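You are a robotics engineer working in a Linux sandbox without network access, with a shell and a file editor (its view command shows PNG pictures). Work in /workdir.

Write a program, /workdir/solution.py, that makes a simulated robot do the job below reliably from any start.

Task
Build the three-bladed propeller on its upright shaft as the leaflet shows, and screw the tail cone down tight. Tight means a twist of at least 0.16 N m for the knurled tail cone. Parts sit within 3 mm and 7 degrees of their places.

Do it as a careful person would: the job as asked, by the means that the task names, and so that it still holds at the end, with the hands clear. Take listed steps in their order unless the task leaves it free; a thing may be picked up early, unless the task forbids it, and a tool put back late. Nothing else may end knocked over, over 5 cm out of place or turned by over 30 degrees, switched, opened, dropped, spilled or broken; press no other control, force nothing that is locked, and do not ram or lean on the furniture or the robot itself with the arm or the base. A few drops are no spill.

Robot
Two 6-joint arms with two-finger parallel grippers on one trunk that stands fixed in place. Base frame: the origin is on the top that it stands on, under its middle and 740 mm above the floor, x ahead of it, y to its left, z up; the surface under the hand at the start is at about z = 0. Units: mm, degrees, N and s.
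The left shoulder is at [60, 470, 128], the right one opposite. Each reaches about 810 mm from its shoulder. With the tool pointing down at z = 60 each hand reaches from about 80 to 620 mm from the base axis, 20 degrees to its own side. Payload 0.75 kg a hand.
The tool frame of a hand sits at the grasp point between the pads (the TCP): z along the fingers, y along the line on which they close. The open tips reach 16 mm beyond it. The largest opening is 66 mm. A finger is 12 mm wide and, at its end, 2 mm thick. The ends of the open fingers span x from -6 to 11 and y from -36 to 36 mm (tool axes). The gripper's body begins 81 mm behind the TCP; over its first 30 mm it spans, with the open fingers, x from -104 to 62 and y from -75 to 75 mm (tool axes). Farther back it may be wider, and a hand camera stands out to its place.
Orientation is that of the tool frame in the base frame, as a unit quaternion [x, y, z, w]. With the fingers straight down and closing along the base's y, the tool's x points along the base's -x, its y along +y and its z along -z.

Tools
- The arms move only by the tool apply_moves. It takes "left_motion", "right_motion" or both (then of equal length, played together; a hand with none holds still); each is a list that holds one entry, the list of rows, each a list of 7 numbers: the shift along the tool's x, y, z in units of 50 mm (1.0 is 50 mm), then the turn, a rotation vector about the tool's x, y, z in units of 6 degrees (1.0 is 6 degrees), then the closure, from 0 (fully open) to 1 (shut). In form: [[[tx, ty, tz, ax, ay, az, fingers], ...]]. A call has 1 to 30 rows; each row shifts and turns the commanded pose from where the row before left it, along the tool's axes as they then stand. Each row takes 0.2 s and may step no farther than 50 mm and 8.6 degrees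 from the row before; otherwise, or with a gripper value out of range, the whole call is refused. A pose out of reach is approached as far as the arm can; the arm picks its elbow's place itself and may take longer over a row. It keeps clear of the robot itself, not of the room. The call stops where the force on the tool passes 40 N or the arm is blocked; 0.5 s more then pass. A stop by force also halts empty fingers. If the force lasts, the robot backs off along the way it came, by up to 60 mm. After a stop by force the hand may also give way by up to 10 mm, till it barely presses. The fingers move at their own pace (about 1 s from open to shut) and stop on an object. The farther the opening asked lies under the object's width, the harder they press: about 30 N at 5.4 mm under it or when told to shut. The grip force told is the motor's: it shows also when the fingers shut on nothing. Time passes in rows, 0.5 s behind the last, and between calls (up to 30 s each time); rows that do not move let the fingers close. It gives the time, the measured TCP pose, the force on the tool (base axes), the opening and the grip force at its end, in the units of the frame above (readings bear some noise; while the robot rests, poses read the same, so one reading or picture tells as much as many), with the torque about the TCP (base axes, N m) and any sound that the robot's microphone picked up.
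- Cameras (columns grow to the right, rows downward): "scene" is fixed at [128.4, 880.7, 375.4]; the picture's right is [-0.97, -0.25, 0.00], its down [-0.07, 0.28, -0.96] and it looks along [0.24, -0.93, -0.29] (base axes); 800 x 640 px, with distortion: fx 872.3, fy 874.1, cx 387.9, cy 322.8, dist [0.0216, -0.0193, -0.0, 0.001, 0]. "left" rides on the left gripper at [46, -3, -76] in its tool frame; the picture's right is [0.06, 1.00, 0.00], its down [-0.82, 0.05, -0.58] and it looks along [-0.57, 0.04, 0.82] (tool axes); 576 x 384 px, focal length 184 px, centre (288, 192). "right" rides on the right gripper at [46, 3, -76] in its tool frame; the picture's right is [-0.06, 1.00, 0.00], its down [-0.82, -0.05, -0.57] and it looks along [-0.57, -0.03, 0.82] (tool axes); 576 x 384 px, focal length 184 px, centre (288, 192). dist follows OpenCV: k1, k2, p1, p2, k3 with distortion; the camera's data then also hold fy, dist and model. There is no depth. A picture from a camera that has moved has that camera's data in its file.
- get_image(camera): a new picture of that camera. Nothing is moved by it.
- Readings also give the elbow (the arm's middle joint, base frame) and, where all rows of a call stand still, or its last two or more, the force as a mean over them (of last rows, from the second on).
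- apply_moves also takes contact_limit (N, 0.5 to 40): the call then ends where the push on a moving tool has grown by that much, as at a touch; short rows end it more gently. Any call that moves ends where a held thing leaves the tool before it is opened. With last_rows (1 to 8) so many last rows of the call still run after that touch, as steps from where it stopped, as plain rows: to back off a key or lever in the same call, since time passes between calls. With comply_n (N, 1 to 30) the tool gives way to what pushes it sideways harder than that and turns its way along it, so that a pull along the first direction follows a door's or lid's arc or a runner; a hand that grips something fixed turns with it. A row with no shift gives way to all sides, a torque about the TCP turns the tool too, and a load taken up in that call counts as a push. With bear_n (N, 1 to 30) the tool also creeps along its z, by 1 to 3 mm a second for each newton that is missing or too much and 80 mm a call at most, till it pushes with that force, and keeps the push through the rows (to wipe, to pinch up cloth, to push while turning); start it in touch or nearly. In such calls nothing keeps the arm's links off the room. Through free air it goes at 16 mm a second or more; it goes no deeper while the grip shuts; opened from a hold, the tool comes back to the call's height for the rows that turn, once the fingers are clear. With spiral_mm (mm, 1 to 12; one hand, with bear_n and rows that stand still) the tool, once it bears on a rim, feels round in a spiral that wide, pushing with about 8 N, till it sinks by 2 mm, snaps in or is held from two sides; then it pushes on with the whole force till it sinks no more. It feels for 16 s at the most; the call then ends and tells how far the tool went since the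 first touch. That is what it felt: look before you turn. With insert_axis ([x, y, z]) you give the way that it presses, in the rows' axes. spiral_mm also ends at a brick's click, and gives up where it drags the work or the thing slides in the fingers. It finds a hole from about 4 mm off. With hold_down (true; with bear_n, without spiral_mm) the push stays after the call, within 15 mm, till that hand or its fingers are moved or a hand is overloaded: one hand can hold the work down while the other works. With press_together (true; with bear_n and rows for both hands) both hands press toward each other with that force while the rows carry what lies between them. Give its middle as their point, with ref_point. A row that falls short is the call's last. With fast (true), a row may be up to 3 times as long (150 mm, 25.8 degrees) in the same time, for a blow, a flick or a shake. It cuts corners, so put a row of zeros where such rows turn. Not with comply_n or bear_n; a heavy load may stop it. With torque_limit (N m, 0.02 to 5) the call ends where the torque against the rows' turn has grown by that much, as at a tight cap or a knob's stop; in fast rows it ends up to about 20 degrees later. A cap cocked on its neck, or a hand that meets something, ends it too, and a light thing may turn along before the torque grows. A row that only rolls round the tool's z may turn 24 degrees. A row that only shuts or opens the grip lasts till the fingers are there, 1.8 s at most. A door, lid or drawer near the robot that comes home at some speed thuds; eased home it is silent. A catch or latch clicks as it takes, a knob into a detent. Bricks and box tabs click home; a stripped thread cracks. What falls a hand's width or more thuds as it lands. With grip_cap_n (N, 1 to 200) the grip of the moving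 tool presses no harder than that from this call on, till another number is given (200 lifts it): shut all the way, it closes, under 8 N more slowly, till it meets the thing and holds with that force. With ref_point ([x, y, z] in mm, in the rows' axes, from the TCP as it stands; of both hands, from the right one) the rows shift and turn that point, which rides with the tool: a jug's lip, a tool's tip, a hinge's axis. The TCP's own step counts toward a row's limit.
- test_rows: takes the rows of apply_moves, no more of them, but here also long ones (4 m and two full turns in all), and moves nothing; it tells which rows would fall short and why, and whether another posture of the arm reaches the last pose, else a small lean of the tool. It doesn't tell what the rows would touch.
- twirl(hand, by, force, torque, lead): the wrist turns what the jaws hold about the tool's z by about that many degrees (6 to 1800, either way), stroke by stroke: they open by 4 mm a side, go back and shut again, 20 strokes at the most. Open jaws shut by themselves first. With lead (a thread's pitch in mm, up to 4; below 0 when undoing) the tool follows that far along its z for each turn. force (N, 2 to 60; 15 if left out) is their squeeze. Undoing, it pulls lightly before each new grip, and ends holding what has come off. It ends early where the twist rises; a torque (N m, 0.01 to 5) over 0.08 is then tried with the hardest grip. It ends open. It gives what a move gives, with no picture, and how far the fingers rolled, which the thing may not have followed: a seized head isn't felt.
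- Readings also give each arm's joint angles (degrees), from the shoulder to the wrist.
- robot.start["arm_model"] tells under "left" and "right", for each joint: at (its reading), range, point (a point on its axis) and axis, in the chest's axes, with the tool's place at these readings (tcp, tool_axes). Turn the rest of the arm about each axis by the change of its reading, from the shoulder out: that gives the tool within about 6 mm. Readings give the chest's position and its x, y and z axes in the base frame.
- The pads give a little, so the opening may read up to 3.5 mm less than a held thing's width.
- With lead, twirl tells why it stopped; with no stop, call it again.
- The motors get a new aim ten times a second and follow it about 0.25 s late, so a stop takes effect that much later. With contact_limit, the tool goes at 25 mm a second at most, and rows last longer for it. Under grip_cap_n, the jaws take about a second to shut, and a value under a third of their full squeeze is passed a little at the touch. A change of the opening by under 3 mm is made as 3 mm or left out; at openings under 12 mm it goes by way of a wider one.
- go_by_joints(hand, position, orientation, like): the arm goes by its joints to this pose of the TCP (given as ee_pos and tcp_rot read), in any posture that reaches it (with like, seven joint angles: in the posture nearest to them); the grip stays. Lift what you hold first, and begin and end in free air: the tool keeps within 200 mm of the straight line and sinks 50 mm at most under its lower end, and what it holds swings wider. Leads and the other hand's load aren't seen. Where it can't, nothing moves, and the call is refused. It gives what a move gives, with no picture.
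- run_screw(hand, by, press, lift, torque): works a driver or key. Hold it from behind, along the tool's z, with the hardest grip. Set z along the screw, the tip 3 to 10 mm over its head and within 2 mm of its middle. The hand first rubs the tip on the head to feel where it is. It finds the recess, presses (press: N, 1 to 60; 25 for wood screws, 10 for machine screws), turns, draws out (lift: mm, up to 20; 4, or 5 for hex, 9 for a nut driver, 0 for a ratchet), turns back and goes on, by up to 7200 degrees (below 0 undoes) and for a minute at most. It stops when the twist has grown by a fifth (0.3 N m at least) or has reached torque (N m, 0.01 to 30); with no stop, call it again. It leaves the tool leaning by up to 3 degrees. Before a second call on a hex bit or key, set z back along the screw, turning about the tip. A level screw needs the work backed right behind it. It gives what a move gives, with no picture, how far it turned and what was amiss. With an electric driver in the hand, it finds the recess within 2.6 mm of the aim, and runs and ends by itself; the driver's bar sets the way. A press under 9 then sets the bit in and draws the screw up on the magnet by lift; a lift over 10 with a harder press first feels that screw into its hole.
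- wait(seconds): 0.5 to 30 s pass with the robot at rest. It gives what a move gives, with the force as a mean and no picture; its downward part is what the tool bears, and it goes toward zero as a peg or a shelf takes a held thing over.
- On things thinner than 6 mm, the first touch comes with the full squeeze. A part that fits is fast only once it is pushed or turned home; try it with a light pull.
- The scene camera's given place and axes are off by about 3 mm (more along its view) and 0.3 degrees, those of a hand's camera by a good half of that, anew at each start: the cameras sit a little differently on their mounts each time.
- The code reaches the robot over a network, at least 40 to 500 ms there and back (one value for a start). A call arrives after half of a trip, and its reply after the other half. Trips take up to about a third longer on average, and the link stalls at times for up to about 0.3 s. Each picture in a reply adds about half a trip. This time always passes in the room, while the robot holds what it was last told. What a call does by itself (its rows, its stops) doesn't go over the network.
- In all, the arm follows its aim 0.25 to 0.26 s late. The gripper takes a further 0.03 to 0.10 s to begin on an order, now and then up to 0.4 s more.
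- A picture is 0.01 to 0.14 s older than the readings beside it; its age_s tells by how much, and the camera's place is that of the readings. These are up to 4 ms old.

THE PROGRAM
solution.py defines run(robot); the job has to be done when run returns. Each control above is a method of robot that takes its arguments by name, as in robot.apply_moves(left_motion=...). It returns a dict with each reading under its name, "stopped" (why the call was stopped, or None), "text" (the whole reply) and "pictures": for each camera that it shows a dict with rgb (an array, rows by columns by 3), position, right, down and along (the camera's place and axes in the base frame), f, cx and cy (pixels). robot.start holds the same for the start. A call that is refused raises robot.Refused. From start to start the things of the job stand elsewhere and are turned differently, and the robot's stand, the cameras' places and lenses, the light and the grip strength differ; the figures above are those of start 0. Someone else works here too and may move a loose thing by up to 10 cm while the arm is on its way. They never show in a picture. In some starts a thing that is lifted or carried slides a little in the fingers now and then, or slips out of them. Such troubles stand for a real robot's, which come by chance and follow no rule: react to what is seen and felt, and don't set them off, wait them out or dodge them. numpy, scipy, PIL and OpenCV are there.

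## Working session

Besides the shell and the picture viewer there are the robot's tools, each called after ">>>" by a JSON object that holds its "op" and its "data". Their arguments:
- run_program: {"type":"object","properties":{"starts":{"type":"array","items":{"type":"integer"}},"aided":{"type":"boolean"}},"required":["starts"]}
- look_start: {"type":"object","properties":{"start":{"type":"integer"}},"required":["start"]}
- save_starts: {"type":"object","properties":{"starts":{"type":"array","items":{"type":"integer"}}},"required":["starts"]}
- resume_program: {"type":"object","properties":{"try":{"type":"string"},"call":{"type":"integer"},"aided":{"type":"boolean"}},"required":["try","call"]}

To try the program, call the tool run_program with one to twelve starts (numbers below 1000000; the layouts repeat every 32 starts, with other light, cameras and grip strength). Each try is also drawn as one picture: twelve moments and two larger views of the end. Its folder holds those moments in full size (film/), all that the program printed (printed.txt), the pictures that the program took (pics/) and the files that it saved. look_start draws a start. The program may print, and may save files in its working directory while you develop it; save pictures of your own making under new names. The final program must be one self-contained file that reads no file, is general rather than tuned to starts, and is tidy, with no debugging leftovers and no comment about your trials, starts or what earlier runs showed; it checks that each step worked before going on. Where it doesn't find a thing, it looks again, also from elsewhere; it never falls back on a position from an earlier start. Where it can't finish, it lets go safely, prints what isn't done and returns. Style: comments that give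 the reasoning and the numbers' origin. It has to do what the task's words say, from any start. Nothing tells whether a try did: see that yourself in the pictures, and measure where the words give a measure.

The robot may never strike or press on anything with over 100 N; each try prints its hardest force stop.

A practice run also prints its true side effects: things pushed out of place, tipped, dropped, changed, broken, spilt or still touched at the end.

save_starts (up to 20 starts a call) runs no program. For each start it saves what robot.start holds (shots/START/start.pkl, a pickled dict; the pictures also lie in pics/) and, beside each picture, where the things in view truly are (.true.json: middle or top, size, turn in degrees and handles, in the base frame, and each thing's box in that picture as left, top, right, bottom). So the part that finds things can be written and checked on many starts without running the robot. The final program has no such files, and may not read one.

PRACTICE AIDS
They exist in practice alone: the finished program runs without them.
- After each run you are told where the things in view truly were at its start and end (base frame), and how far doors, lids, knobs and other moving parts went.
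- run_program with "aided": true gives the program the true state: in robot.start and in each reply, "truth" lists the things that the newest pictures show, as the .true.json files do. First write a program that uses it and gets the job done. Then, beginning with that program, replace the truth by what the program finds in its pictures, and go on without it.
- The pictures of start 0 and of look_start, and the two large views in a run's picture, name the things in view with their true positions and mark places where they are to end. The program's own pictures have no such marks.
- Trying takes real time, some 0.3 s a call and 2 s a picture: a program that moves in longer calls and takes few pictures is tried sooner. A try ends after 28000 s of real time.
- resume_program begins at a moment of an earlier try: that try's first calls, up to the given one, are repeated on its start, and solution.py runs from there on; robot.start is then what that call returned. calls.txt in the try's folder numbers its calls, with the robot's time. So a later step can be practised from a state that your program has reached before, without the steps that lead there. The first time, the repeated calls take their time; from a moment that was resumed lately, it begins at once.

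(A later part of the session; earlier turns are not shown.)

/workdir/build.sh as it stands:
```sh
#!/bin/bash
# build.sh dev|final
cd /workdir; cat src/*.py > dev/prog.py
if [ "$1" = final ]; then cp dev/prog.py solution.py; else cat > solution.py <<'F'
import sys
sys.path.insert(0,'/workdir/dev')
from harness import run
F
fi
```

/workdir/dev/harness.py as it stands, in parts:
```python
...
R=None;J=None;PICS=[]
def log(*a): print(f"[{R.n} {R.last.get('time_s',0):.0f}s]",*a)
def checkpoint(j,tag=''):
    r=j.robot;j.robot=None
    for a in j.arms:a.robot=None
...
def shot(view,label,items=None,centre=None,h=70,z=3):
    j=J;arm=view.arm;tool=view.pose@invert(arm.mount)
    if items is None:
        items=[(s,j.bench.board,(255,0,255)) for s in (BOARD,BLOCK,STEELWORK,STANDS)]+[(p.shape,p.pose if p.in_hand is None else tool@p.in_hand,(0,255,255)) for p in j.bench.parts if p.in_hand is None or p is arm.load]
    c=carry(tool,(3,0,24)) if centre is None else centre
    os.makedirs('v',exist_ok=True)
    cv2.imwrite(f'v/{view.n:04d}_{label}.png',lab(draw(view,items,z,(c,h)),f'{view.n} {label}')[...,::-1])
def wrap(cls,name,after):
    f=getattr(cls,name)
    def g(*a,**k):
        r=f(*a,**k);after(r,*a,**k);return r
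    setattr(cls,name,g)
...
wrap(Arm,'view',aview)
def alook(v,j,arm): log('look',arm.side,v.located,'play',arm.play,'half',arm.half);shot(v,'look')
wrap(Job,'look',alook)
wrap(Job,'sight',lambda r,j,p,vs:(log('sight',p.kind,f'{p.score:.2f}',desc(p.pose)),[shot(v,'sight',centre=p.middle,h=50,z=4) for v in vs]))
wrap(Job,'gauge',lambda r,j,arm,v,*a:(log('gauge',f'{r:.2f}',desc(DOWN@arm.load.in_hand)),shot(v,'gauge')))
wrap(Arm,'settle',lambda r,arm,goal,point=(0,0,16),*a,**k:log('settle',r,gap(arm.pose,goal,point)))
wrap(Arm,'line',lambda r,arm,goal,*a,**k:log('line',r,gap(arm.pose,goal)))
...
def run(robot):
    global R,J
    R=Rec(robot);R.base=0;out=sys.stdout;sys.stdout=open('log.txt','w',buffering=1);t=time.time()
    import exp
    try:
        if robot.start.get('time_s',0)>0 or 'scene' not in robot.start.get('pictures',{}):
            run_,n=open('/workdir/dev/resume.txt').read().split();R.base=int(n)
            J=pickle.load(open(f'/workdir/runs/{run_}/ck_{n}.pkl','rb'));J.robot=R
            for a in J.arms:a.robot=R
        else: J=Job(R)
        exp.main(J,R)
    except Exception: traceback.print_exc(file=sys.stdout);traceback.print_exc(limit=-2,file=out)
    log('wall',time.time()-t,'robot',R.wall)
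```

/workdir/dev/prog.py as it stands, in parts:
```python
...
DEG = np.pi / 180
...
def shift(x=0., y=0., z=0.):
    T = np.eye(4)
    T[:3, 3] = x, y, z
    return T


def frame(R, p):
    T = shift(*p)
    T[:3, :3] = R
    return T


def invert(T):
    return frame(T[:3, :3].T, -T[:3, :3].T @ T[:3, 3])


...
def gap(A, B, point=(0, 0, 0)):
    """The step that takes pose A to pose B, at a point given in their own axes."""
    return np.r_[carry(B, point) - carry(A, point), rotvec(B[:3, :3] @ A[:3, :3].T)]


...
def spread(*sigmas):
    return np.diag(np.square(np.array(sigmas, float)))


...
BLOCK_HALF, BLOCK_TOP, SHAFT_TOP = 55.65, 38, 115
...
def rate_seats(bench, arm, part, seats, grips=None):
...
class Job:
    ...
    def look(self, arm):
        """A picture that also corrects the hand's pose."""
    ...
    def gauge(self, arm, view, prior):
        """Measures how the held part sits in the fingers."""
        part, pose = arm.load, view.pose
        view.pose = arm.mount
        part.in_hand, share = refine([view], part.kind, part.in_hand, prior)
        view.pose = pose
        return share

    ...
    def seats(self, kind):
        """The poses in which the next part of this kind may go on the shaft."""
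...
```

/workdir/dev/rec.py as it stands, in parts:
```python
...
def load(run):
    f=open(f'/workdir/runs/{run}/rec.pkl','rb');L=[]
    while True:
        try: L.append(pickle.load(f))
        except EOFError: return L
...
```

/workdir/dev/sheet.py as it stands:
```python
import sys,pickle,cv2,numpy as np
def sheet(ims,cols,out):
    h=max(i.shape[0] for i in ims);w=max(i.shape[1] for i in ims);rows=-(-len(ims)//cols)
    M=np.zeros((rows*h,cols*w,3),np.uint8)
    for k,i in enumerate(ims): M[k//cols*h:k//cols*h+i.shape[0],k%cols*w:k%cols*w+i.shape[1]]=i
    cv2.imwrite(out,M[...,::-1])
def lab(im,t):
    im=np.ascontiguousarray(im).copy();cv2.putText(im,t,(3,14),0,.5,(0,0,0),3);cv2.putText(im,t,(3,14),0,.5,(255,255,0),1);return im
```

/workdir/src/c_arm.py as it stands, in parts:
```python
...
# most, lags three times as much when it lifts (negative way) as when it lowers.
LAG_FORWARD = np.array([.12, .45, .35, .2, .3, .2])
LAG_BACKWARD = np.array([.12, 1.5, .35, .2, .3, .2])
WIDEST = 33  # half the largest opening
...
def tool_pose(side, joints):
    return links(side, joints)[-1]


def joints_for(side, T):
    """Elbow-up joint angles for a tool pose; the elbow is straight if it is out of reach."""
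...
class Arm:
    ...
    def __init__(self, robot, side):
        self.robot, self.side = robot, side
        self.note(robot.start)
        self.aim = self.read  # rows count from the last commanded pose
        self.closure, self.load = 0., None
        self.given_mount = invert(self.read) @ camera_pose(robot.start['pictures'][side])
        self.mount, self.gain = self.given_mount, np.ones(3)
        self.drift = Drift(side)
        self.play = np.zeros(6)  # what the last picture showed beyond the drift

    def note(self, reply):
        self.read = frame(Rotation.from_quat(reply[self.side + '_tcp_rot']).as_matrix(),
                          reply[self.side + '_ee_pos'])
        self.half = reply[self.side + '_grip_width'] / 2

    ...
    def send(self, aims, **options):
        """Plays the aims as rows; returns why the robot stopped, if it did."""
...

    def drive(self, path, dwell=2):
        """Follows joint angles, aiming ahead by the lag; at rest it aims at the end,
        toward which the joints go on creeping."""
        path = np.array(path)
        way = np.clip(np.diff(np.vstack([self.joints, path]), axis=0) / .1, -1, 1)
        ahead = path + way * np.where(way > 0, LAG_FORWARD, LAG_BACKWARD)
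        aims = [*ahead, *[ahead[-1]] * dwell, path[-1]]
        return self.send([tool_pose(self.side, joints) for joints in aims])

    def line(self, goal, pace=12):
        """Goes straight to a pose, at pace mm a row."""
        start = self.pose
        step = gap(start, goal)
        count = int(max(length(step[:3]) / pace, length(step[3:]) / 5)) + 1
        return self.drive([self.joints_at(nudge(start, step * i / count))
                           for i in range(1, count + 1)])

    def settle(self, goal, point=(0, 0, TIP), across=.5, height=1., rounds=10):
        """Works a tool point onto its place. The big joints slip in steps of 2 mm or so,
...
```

View /workdir/pics/v.png

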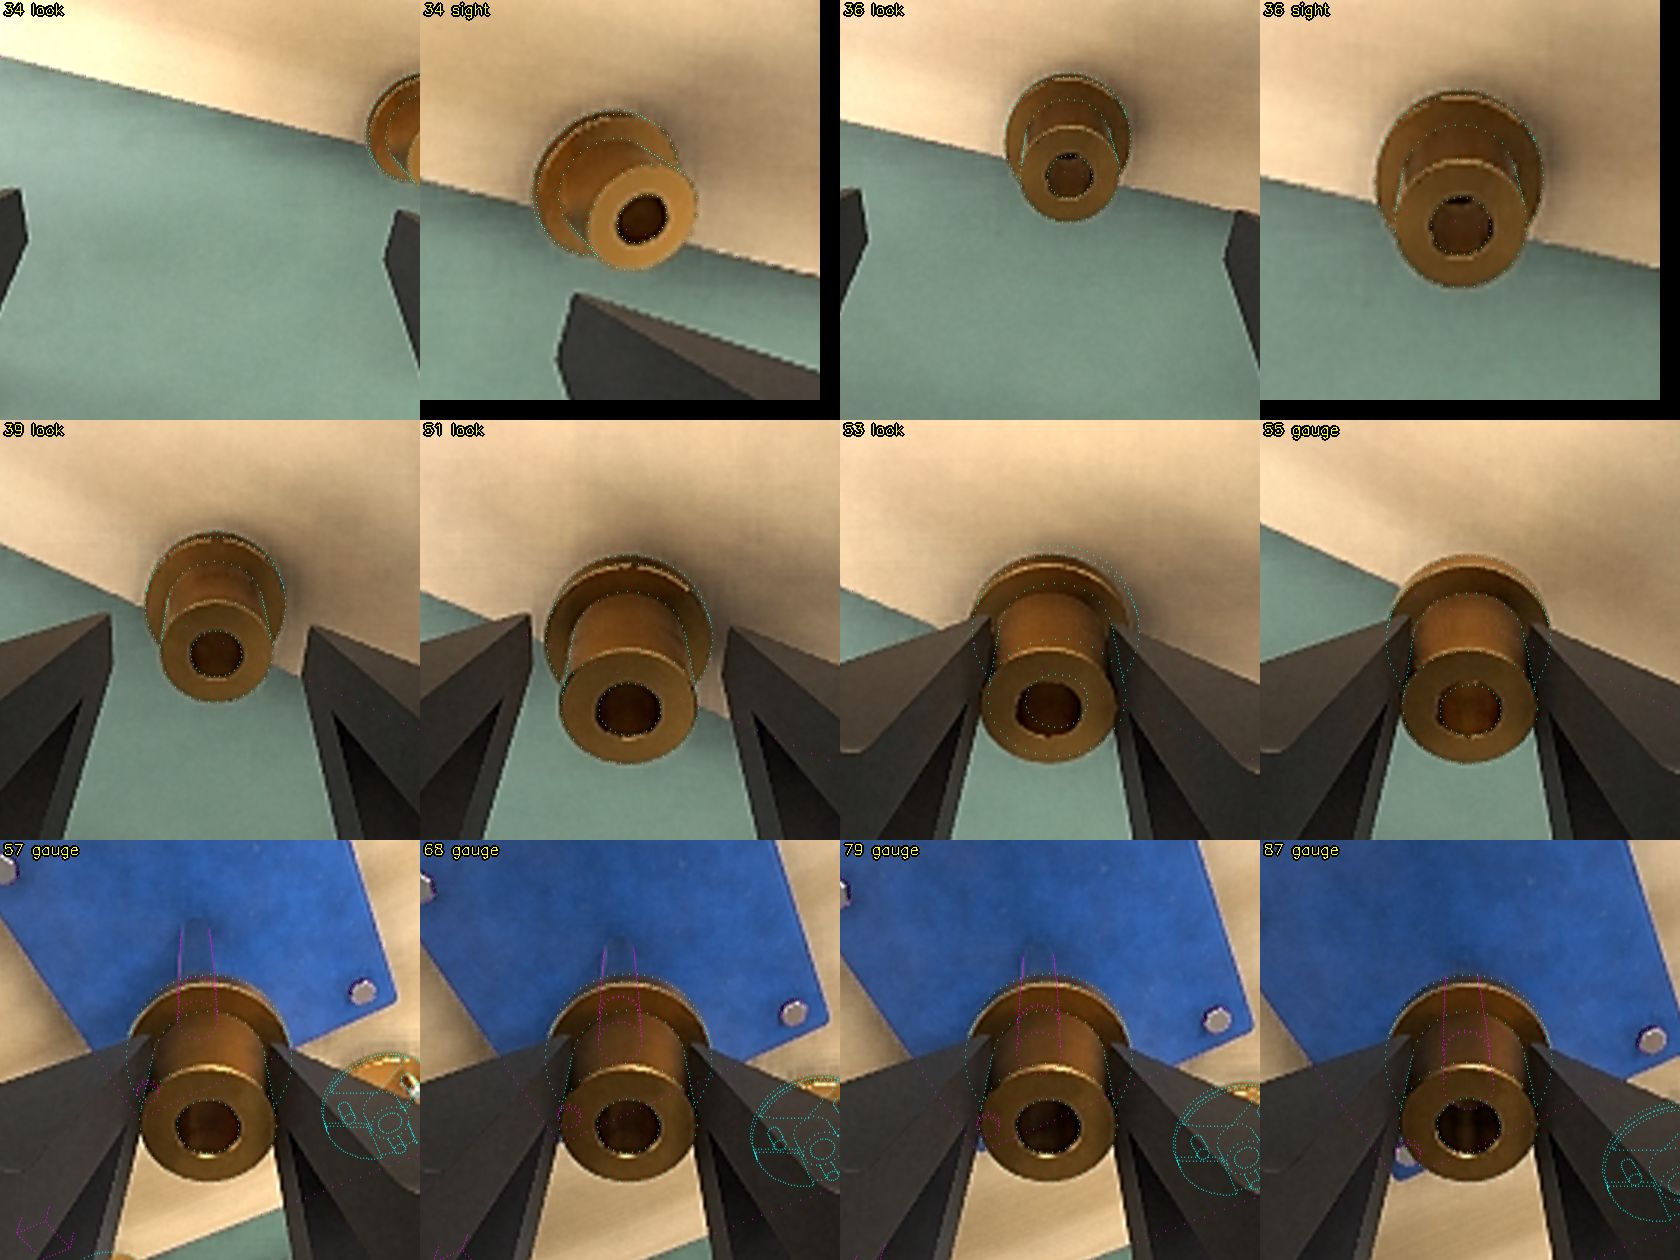

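```bash
cd /workdir/dev && cat > jt.py <<'E'
from dbg import *
from rec import *
import sys
def pose(r,s): return frame(Rotation.from_quat(r[s+'_tcp_rot']).as_matrix(),r[s+'_ee_pos'])
def trace(run,side,aim=None):
    L=load(run);aim=pose(L[0][2],side) if aim is None else aim;q=joints_for(side,pose(L[0][2],side));out=[]
    for n,(name,kw,r) in enumerate(L):
        if name=='apply_moves':
            rows=kw.get(side+'_motion',[[]])[0];A=[]
            for row in rows:
                aim=aim@frame(Rotation.from_rotvec(np.array(row[3:6])*6*DEG).as_matrix(),np.array(row[:3])*50);A.append(joints_for(side,aim))
            q2=joints_for(side,pose(r,side))
            if rows: out.append((n,r['time_s'],q,np.array(A),q2))
            q=q2
            if r['stopped']: aim=pose(r,side)
    return out
if __name__=='__main__':
    for n,t,q,A,q2 in trace(sys.argv[1],sys.argv[2]):
        if int(sys.argv[3])<=n<=int(sys.argv[4]): print(n,t,len(A),'want',A[-1]-q,'got',q2-q)
E
python3 jt.py 010_start0 left 38 86; python3 -c "
from rec import *
L=load('010_start7');print(L[50][2]['text']);print(np.round(L[50][1]['left_motion'][0],2)[:6])"
```

```text
38 73.8 5 want [  0.91   2.55   1.26  -1.94  -4.19 -10.63] got [  1.27   2.37   1.41  -1.47  -4.08 -10.63]
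40 76.0 7 want [-0.38  2.46  1.43 -0.52 -3.95  0.12] got [-0.45  2.43  1.41  0.05 -3.88 -0.15]
41 77.6 5 want [ 0.    0.18  0.13 -0.45 -0.32  0.13] got [ 0.09  0.    0.42 -0.09 -0.28  0.15]
42 79.2 5 want [-0.    0.06  0.   -0.51 -0.5   0.16] got [ 0.2  -0.03  0.05 -0.16 -0.33  0.41]
43 80.8 5 want [-0.02  0.06  0.   -0.67 -0.23  0.11] got [ 0.14  0.06 -0.1  -0.24 -0.12  0.29]
44 82.4 5 want [-0.03  0.06  0.02 -0.65  0.02  0.09] got [ 0.04  0.04 -0.03 -0.08  0.14  0.08]
45 84.0 5 want [-0.04  0.05  0.01 -0.63 -0.08  0.08] got [ 0.01  0.01 -0.04  0.    0.03  0.  ]
46 85.6 5 want [-0.04  0.06  0.02 -0.64 -0.06  0.08] got [-0.01  0.01 -0.02  0.    0.01 -0.01]
47 87.2 5 want [-0.04  0.06  0.02 -0.62 -0.05  0.07] got [ 0.    0.01  0.01 -0.   -0.02  0.  ]
48 88.8 5 want [-0.04  0.05  0.02 -0.62 -0.03  0.07] got [-0.01  0.    0.05 -0.   -0.05 -0.  ]
49 90.4 5 want [-0.04  0.03  0.   -0.62 -0.03  0.07] got [-0.02  0.01 -0.04  0.05  0.14  0.06]
50 92.0 5 want [-0.03  0.04  0.01 -0.64 -0.12 -0.03] got [ 0.03  0.    0.03 -0.24 -0.21 -0.27]
52 93.8 3 want [-0.07  0.04 -0.02 -0.4   0.08  0.24] got [ 0.09 -0.02 -0.01 -0.16  0.34  0.17]
54 96.2 8 want [ 0.07 -3.72 -3.    0.25  6.68 -0.16] got [ 0.05 -3.79 -2.83  0.83  6.77 -0.39]
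56 101.4 22 want [   2.15   19.97  -46.21    1.34   26.01 -125.78] got [   2.18   20.39  -46.32    1.89   26.06 -126.06]
58 103.2 5 want [ 0.2   0.72  0.51 -0.94 -0.51  0.53] got [ 0.28  1.35  0.12 -0.81 -0.34  0.34]
59 104.9 5 want [ 0.09 -0.03  0.04 -0.47  0.17  0.39] got [ 0.11 -0.1   0.13 -0.27  0.48  0.6 ]
60 106.5 5 want [ 0.08 -0.02  0.04 -0.39 -0.46 -0.09] got [ 0.05  0.12 -0.12 -0.03 -0.32 -0.19]
61 108.1 5 want [ 0.07 -0.05  0.03 -0.44  0.01  0.15] got [ 0.13  0.03 -0.04 -0.14  0.19  0.14]
62 109.7 5 want [ 0.05 -0.05  0.03 -0.52 -0.13  0.14] got [ 0.02  0.11 -0.1  -0.24  0.09  0.03]
63 111.2 5 want [ 0.05 -0.08  0.02 -0.32 -0.1   0.12] got [-0.01  0.07 -0.11 -0.16  0.05 -0.  ]
64 112.8 5 want [ 0.05 -0.09  0.02 -0.13 -0.04  0.11] got [ 0.07  0.02 -0.16  0.09  0.22  0.06]
65 114.4 5 want [ 0.04 -0.04  0.05 -0.35 -0.11  0.12] got [ 0.03  0.   -0.03  0.    0.02  0.03]
66 116.0 5 want [ 0.03 -0.04  0.06 -0.4  -0.11  0.12] got [-0.01 -0.04  0.05  0.07 -0.09 -0.02]
67 117.6 5 want [ 0.03 -0.03  0.06 -0.45 -0.07  0.13] got [ 0.03  0.1  -0.15 -0.07  0.14  0.04]
69 119.5 5 want [ 0.08  0.05  0.02 -0.52 -0.12  0.21] got [ 0.09  0.01  0.11 -0.17 -0.25  0.25]
70 121.0 5 want [ 0.02 -0.02  0.05 -0.41 -0.02 -0.01] got [ 0.03  0.08 -0.02 -0.07  0.04  0.04]
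71 122.7 5 want [ 0.01 -0.05  0.03 -0.4  -0.01 -0.02] got [ 0.14  0.09 -0.22 -0.25  0.08  0.15]
72 124.2 5 want [-0.01 -0.04  0.06 -0.38  0.13 -0.04] got [-0.09  0.01  0.02  0.17  0.11 -0.11]
73 125.8 5 want [ 0.   -0.05  0.05 -0.4   0.01 -0.02] got [ 0.06  0.03  0.01 -0.07  0.05  0.07]
74 127.4 5 want [-0.   -0.07  0.04 -0.43 -0.04 -0.02] got [-0.05  0.02 -0.03 -0.    0.01 -0.05]
75 129.0 5 want [ 0.   -0.07  0.04 -0.35 -0.02 -0.02] got [-0.01  0.06 -0.14  0.01  0.25 -0.02]
76 130.7 5 want [ 0.01 -0.05  0.05 -0.34 -0.12 -0.01] got [ 0.03 -0.06  0.19 -0.01 -0.29  0.04]
77 132.2 5 want [ 0.   -0.08  0.03 -0.38 -0.01 -0.02] got [-0.09  0.02  0.35  0.17 -0.23 -0.21]
78 133.9 5 want [ 0.02 -0.2  -0.06 -0.39 -0.08  0.1 ] got [ 0.04 -0.07  0.38 -0.09 -0.38  0.06]
80 135.0 1 want [-0.02 -0.13 -0.44 -0.3   0.3   0.04] got [-0.02 -0.02  0.07  0.   -0.05  0.09]
81 136.0 2 want [-0.   0.5  0.  -0.  -0.  -0. ] got [-0.11  0.06  0.12  0.16 -0.21 -0.12]
82 137.0 2 want [ 0.11  0.94 -0.12 -0.16  0.21  0.12] got [-0.04  0.32  0.13  0.03 -0.12  0.08]
83 138.0 2 want [ 0.15  1.12 -0.25 -0.19  0.33  0.05] got [-0.01  0.82 -0.17 -0.16  0.25  0.01]
84 139.0 2 want [ 0.16  0.79 -0.09 -0.02  0.08  0.04] got [-0.03  0.13  0.11  0.09 -0.17 -0.04]
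85 140.0 2 want [ 0.2   1.16 -0.2  -0.11  0.25  0.07] got [ 0.04  0.34 -0.22 -0.05  0.13  0.19]
86 141.0 2 want [ 0.16  1.32  0.02 -0.06  0.12 -0.12] got [-0.02  0.16 -0.07 -0.   -0.09 -0.02]
time_s: 98.7
left_ee_pos: [362.3, 233.7, 129.4]
left_tcp_rot: [0.976, 0.214, 0.024, 0.028]
left_wrist_force: [1.5, -1.1, 0.3]
left_torque: [0.03, 0.0, -0.01]
left_grip_width: 0.0
left_grasp_force: 26.2
left_joint angles: [38.1, 4.7, 0.0, 103.4, -0.2, 67.6, -117.2]
left_elbow: [126.1, 418.0, 421.9]
right_ee_pos: [444.6, -404.7, 229.3]
right_tcp_rot: [0.0, 1.0, 0.01, -0.003]
right_wrist_force: [-0.2, 0.3, 0.6]
right_torque: [0.0, 0.0, -0.07]
right_grip_width: 66.1
right_grasp_force: 0.1
right_joint angles: [9.1, 6.0, 0.0, 82.3, 1.1, 91.9, 9.1]
right_elbow: [149.8, -456.0, 420.1]
left joints allow a turn about the tool's z of: [50.0, -290.0]
chest position: [-0.1, -0.0, 127.9]
chest axes: [[1.0, 0.0, 0.0], [0.0, 1.0, 0.0], [0.0, 0.0, 1.0]]
stopped in row 4 (left hand): the held thing left the tool; the commanded pose is now the measured one
[[ 0.17  0.41 -0.35 -0.16  0.17 -1.1   1.  ]
 [ 0.05  0.41 -0.36 -0.19  0.17 -1.09  1.  ]
 [-0.04  0.4  -0.24 -0.1   0.04 -1.11  1.  ]
 [-0.12  0.39 -0.15  0.   -0.03 -1.12  1.  ]
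 [-0.19  0.36 -0.15  0.01 -0.03 -1.12  1.  ]
 [-0.26  0.32 -0.15  0.01 -0.03 -1.12  1.  ]]
```

```bash
cd /workdir && python3 - <<'E'
s=open('src/c_arm.py').read()
old=s[s.index("    def drive("):s.index("    def line(")]
new='''    def drive(self, path, dwell=2):
        """Follows joint angles, aiming ahead by the lag; at rest it aims at the end,
        toward which the joints go on creeping."""
        path = np.array(path)
        way = np.clip(np.diff(np.vstack([self.joints, path]), axis=0) / .2, -1, 1)
        ahead = path + way * np.where(way > 0, LAG_FORWARD, LAG_BACKWARD)
        aims = np.array([*ahead, *[ahead[-1]] * dwell, path[-1]]) + self.trim
        stopped = self.send(tool_pose(self.side, aims))
        if not stopped:  # the hand's weight pulls each joint a little off its aim
            self.trim = np.clip(self.trim + .5 * (path[-1] - self.joints), -1, 1)
        return stopped

'''
s=s.replace(old,new)
s=s.replace("        self.play = np.zeros(6)  # what the last","        self.trim = np.zeros(6)\n        self.play = np.zeros(6)  # what the last")
s=s.replace("LAG_FORWARD = np.array([.12, .45, .35, .2, .3, .2])","LAG_FORWARD = np.array([.1, .4, .3, .25, .2, .15])").replace("LAG_BACKWARD = np.array([.12, 1.5, .35, .2, .3, .2])","LAG_BACKWARD = np.array([.1, 1.4, .3, .25, .2, .15])")
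open('src/c_arm.py','w').write(s)
s=open('dev/harness.py').read()
s=s.replace("""def log(*a): print(f"[{R.n} {R.last.get('time_s',0):.0f}s]",*a)""","""def log(*a):
    R.t=R.last.get('time_s',getattr(R,'tt',0) if 'tt' in R.__dict__ else 0);R.tt=R.t
    print(f"[{R.base+R.n} {R.t:.0f}s]",*a)""")
s=s.replace("wrap(Arm,'settle',lambda r,arm,goal,point=(0,0,16),*a,**k:log('settle',r,gap(arm.pose,goal,point)))","wrap(Arm,'settle',lambda r,arm,goal,point=(0,0,16),*a,**k:log('settle',r,gap(arm.pose,goal,point),'trim',arm.trim))")
s=s.replace("def alook(v,j,arm): log('look',arm.side,v.located,'play',arm.play,'half',arm.half);shot(v,'look')","def alook(v,j,arm):\n    if not v.located or abs(arm.play).max()>.4: log('look',arm.side,v.located,'play',arm.play)\n    shot(v,'look')")
s=s.replace("            for a in J.arms:a.robot=R\n","            for a in J.arms:a.robot=R;a.__dict__.setdefault('trim',np.zeros(6))\n")
open('dev/harness.py','w').write(s)
E
cat > dev/exp.py <<'E'
from harness import *
def main(j,R):
    arm=j.arms[0];part=arm.load;kind=part.kind
    c,places=rate_seats(j.bench,arm,part,j.seats(kind),invert(part.in_hand)[None]);seat=places[0]
    entry=shift(z=SHAFT_TOP-seat[2,3])@seat
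    def st(tag,r=None): log(tag,gap(entry,arm.pose@part.in_hand),R.last.get(arm.side+'_wrist_force'))
    def above(dx,dy):
        arm.line(shift(z=SHAFT_TOP+7-(arm.pose@part.in_hand)[2,3])@arm.pose,4)
        for _ in range(2):
            arm.settle(shift(dx,dy,5)@entry@invert(part.in_hand),part.in_hand[:3,3],.3,2)
            j.gauge(arm,j.look(arm),spread(1,.5,1,2,3,2))
        st(f'ABOVE {dx} {dy}')
    for dx,dy in ((1.5,0),(-1.5,0),(0,2),(2.5,0)):
        above(dx,dy)
        q=arm.joints+arm.trim
        for k in range(1,5):
            arm.send([tool_pose(arm.side,q+(0,.6*k,0,0,0,0))]*2);st(f'down {k}')
    above(3,0)
    r=R.apply_moves(left_motion=[[[0,0,0,0,0,0,1]]*5],bear_n=5,spiral_mm=5);arm.note(r);print(r['text'][-600:]);st('spiral')
    r=R.wait(seconds=3);arm.note(r);st('wait')
    r=R.apply_moves(left_motion=[[[0,0,0,0,0,0,1]]*5]);arm.note(r);st('still')
    j.gauge(arm,j.look(arm),spread(1,.5,1,2,3,2))
E
echo "010_start0 80" > dev/resume.txt; ./build.sh dev
```

```text
(no output)
```

>>> {"op": "resume_program", "data": {"try": "010_start0", "call": 80}}

```text
start 0: the program ran to its end; ended at 343 s after 135 calls; force stops 0; side effects: lp bush is still touched; picture: runs/011_start0/film.png
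truly, at the start (base frame, mm): flanged stern bearing middle [229.0, 179.0, 26.0], turned 163.0 degrees; red thrust washer middle [270.0, 280.0, 22.0], turned -90.0 degrees; dowelled hub half middle [429.0, 113.0, 23.0], turned 1.0 degrees; propeller vane middle [163.0, -8.0, 6.0], turned -92.0 degrees; propeller vane middle [345.0, -100.0, 18.0], turned -172.0 degrees; propeller vane middle [463.0, -75.0, 17.0], turned 67.0 degrees; toothed hub half middle [360.0, 290.0, 22.0], turned -90.0 degrees; knurled tail cone middle [460.0, 302.0, 26.0], turned 39.0 degrees; blue shaft block middle [320.0, 75.0, 64.0], turned -90.0 degrees; propeller board middle [345.0, 75.0, 18.0], turned -90.0 degrees; propeller leaflet middle [620.0, 134.0, 133.0], turned -92.0 degrees; yellow duster middle [329.0, 556.0, 13.0], its own corners [[216.0, 480.0, 1.0], [433.0, 486.0, 1.0], [429.0, 641.0, 1.0], [228.0, 640.0, 1.0]], 40% lying open
truly, at the end (base frame, mm): flanged stern bearing middle [320.0, 75.0, 94.0], turned 165.0 degrees; red thrust washer middle [270.0, 280.0, 22.0], turned -90.0 degrees; dowelled hub half middle [429.0, 113.0, 23.0], turned 1.0 degrees; propeller vane middle [163.0, -8.0, 6.0], turned -92.0 degrees; propeller vane middle [345.0, -100.0, 18.0], turned -172.0 degrees; propeller vane middle [463.0, -75.0, 17.0], turned 67.0 degrees; toothed hub half middle [360.0, 290.0, 22.0], turned -90.0 degrees; knurled tail cone middle [460.0, 302.0, 26.0], turned 39.0 degrees; blue shaft block middle [320.0, 75.0, 64.0], turned -90.0 degrees; propeller board middle [345.0, 75.0, 18.0], turned -90.0 degrees; propeller leaflet middle [620.0, 134.0, 133.0], turned -92.0 degrees
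```

```bash
cd /workdir && cat runs/011_start0/log.txt; head -3 runs/011_start0/calls.txt; tail -3 runs/011_start0/calls.txt
```

```text
[81 137s] line None [-0.65 -0.78  1.3  -0.4   0.24 -0.02]
[91 156s] settle False [ 0.16  0.28 -0.52 -1.5  -1.78  0.12] trim [-0.18 -0.86  0.24 -0.3  -0.4  -0.32]
[92 156s] gauge 0.73 [ -0.5  -0.1 -26.7] tilt 1.7 xhead 0.2 zhead 175
[102 172s] settle False [-0.2   0.18 -2.28 -0.98 -0.6   0.16] trim [-0.08 -0.66 -0.16 -0.3   0.02 -0.19]
[103 172s] gauge 0.71 [ -0.4  -0.1 -26.8] tilt 1.4 xhead 0.2 zhead 172
[103 172s] ABOVE 1.5 0 [ 2.6   0.23  6.94  1.05  0.26 -0.01] None
[104 173s] down 1 [ 1.92 -0.01  6.93  1.12  0.19 -0.09] [-3.5, 6.3, -2.4]
[105 174s] down 2 [ 1.75 -0.06  5.22  1.21  0.32 -0.1 ] [-1.1, 2.3, 0.5]
[106 175s] down 3 [ 1.44 -0.5   0.52  1.73  0.74 -0.09] [-8.4, 10.7, -1.6]
[107 176s] down 4 [ 0.46 -0.79 -7.09  2.34  1.3  -0.1 ] [-8.9, 11.2, -2.7]
[108 178s] line None [ 0.66 -0.08  3.69 -0.42 -0.29  0.04]
[118 194s] settle False [-0.41 -0.53 -2.29 -1.79 -1.1   0.17] trim [-0.06 -0.63 -0.22 -0.33  0.08 -0.18]
[119 194s] gauge 0.73 [ -0.4  -0.1 -26.6] tilt 2.0 xhead 0.2 zhead 174
[129 211s] settle False [ 0.25  0.26  0.41 -1.6  -1.09 -0.35] trim [-0.05 -0.92 -0.14 -0.26  0.08 -0.02]
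[130 211s] gauge 0.74 [ -0.4  -0.1 -26.5] tilt 2.1 xhead 0.1 zhead 175
[130 211s] ABOVE -1.5 0 [-0.34  0.21  4.59  1.45  1.08  0.27] None
[131 212s] down 1 [-1.49  0.08  4.31  1.52  1.03  0.28] [-4.6, 6.6, -3.2]
[132 213s] down 2 [-1.68  0.48  2.    1.92  1.44  0.29] [-8.5, 11.7, -4.5]
[133 214s] down 3 [-1.57  0.24 -1.69  2.24  1.6   0.29] [-4.7, 5.8, -1.7]
[134 215s] down 4 [-1.28 -0.06 -4.79  2.24  1.61  0.28] [1.6, -3.1, 4.7]
[135 217s] line None [ 0.66 -1.6   5.67 -0.55 -0.19 -0.05]
[145 233s] settle False [-0.2  -0.45  0.17 -1.87 -1.09 -0.07] trim [-0.   -0.44 -0.12 -0.19 -0.06 -0.14]
[146 233s] gauge 0.74 [ -0.4  -0.1 -26.5] tilt 2.2 xhead 0.2 zhead 173
[156 249s] settle False [ 0.23  0.3   0.29 -1.25 -1.11 -0.12] trim [-0.04 -0.84 -0.15 -0.31  0.03 -0.05]
[157 249s] gauge 0.73 [ -0.5  -0.1 -26.4] tilt 2.1 xhead 0.2 zhead 173
[157 249s] ABOVE 0 2 [0.76 2.24 4.75 1.34 1.04 0.1 ] None
[158 250s] down 1 [-0.09  2.27  5.09  1.38  1.07  0.01] [-4.8, 6.3, -4.9]
[159 251s] down 2 [0.   2.22 3.39 1.49 1.08 0.02] [-5.4, 6.1, -2.1]
[160 252s] down 3 [-0.29  1.31  0.07  1.67  1.46  0.02] [-3.4, 3.2, 3.1]
[161 253s] down 4 [-0.8   1.12 -5.43  2.07  1.87  0.02] [-0.6, -0.5, 3.1]
[162 255s] line None [ 0.36 -0.58  4.71 -0.55 -0.19 -0.17]
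[172 272s] settle False [ 0.29 -0.36  1.6  -1.19 -0.81  0.01] trim [-0.05 -0.52 -0.38 -0.33  0.24  0.11]
[173 272s] gauge 0.74 [ -0.4  -0.1 -26.4] tilt 2.2 xhead 0.2 zhead 177
[183 288s] settle False [-0.1   0.26 -0.47 -0.65 -0.51  0.02] trim [-0.04 -0.63 -0.32 -0.35  0.18 -0.11]
[184 288s] gauge 0.73 [ -0.5  -0.1 -26.6] tilt 1.7 xhead 0.2 zhead 176
[184 288s] ABOVE 2.5 0 [ 3.66  0.22  5.46  0.81 -0.07  0.04] None
[185 289s] down 1 [ 2.69 -0.31  5.23  0.81 -0.07  0.03] [3.4, -4.2, 2.4]
[186 290s] down 2 [ 3.73  0.85  4.72  0.92  0.07 -0.08] [-1.0, -0.9, 2.8]
[187 291s] down 3 [4.15 0.75 1.82 1.13 0.21 0.03] [-4.8, 5.1, 3.9]
[188 292s] down 4 [ 5.38  0.3   0.65  1.49  0.15 -0.07] [-7.9, 14.2, 5.2]
[189 294s] line None [-0.02 -0.09  0.84 -0.21 -0.14 -0.04]
[199 310s] settle False [ 0.07 -0.39  0.92 -1.18 -0.69  0.06] trim [-0.04 -0.87 -0.42 -0.27  0.15 -0.18]
[200 310s] gauge 0.81 [  0.8   0.1 -26.2] tilt 6.6 xhead 0.3 zhead -179
[210 326s] settle False [ 0.4   0.52 -1.55 -0.73 -1.59 -0.11] trim [-0.09 -0.75 -0.11 -0.29 -0.08 -0.06]
[211 326s] gauge 0.80 [  0.7  -0.  -25.9] tilt 6.6 xhead 0.3 zhead 179
[211 326s] ABOVE 3 0 [ 3.63 -0.04  6.66  0.93  1.63  0.12] None
008, -0.004]
right_wrist_force: [0.3, 0.1, 0.7]
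right_mean force: [0.01, 0.1, 0.0]
right_torque: [0.0, 0.01, 0.0]
right_grip_width: 66.1
right_grasp_force: 0.1
right_joint angles: [9.7, 6.4, 0.0, 81.8, 1.0, 92.2, 9.7]
right_elbow: [150.9, -454.0, 420.0]
left joints allow a turn about the tool's z of: [70.0, -270.0]
the left tool went since the first touch: [-4.1, 1.8, -36.0]
chest position: [0.2, 0.0, 128.1]
chest axes: [[1.0, 0.0, 0.0], [0.0, 1.0, 0.0], [0.0, 0.0, 1.0]]
stopped in row 5 (left hand): it sank and bears again, or is held from two sides; the commanded pose is now the measured one
[212 337s] spiral [ -0.65  -0.29 -34.38  -0.39   1.21  -0.53] [2.2, -4.7, 1.6]
[213 341s] wait [ -0.65  -0.19 -34.48  -0.39   1.21  -0.53] [0.7, -3.5, 0.7]
[214 342s] still [ -0.65  -0.19 -34.58  -0.39   1.21  -0.53] [1.3, -2.1, 0.6]
[215 342s] gauge 0.77 [  1.5   0.  -25.6] tilt 9.4 xhead 0.3 zhead 179
[215 342s] wall 181.98358416557312 robot 180.50609374046326
1 1.2 s apply_moves
2 4.0 s apply_moves
3 5.2 s apply_moves
213 340.8 s wait
214 342.4 s apply_moves
215 342.5 s get_image
```

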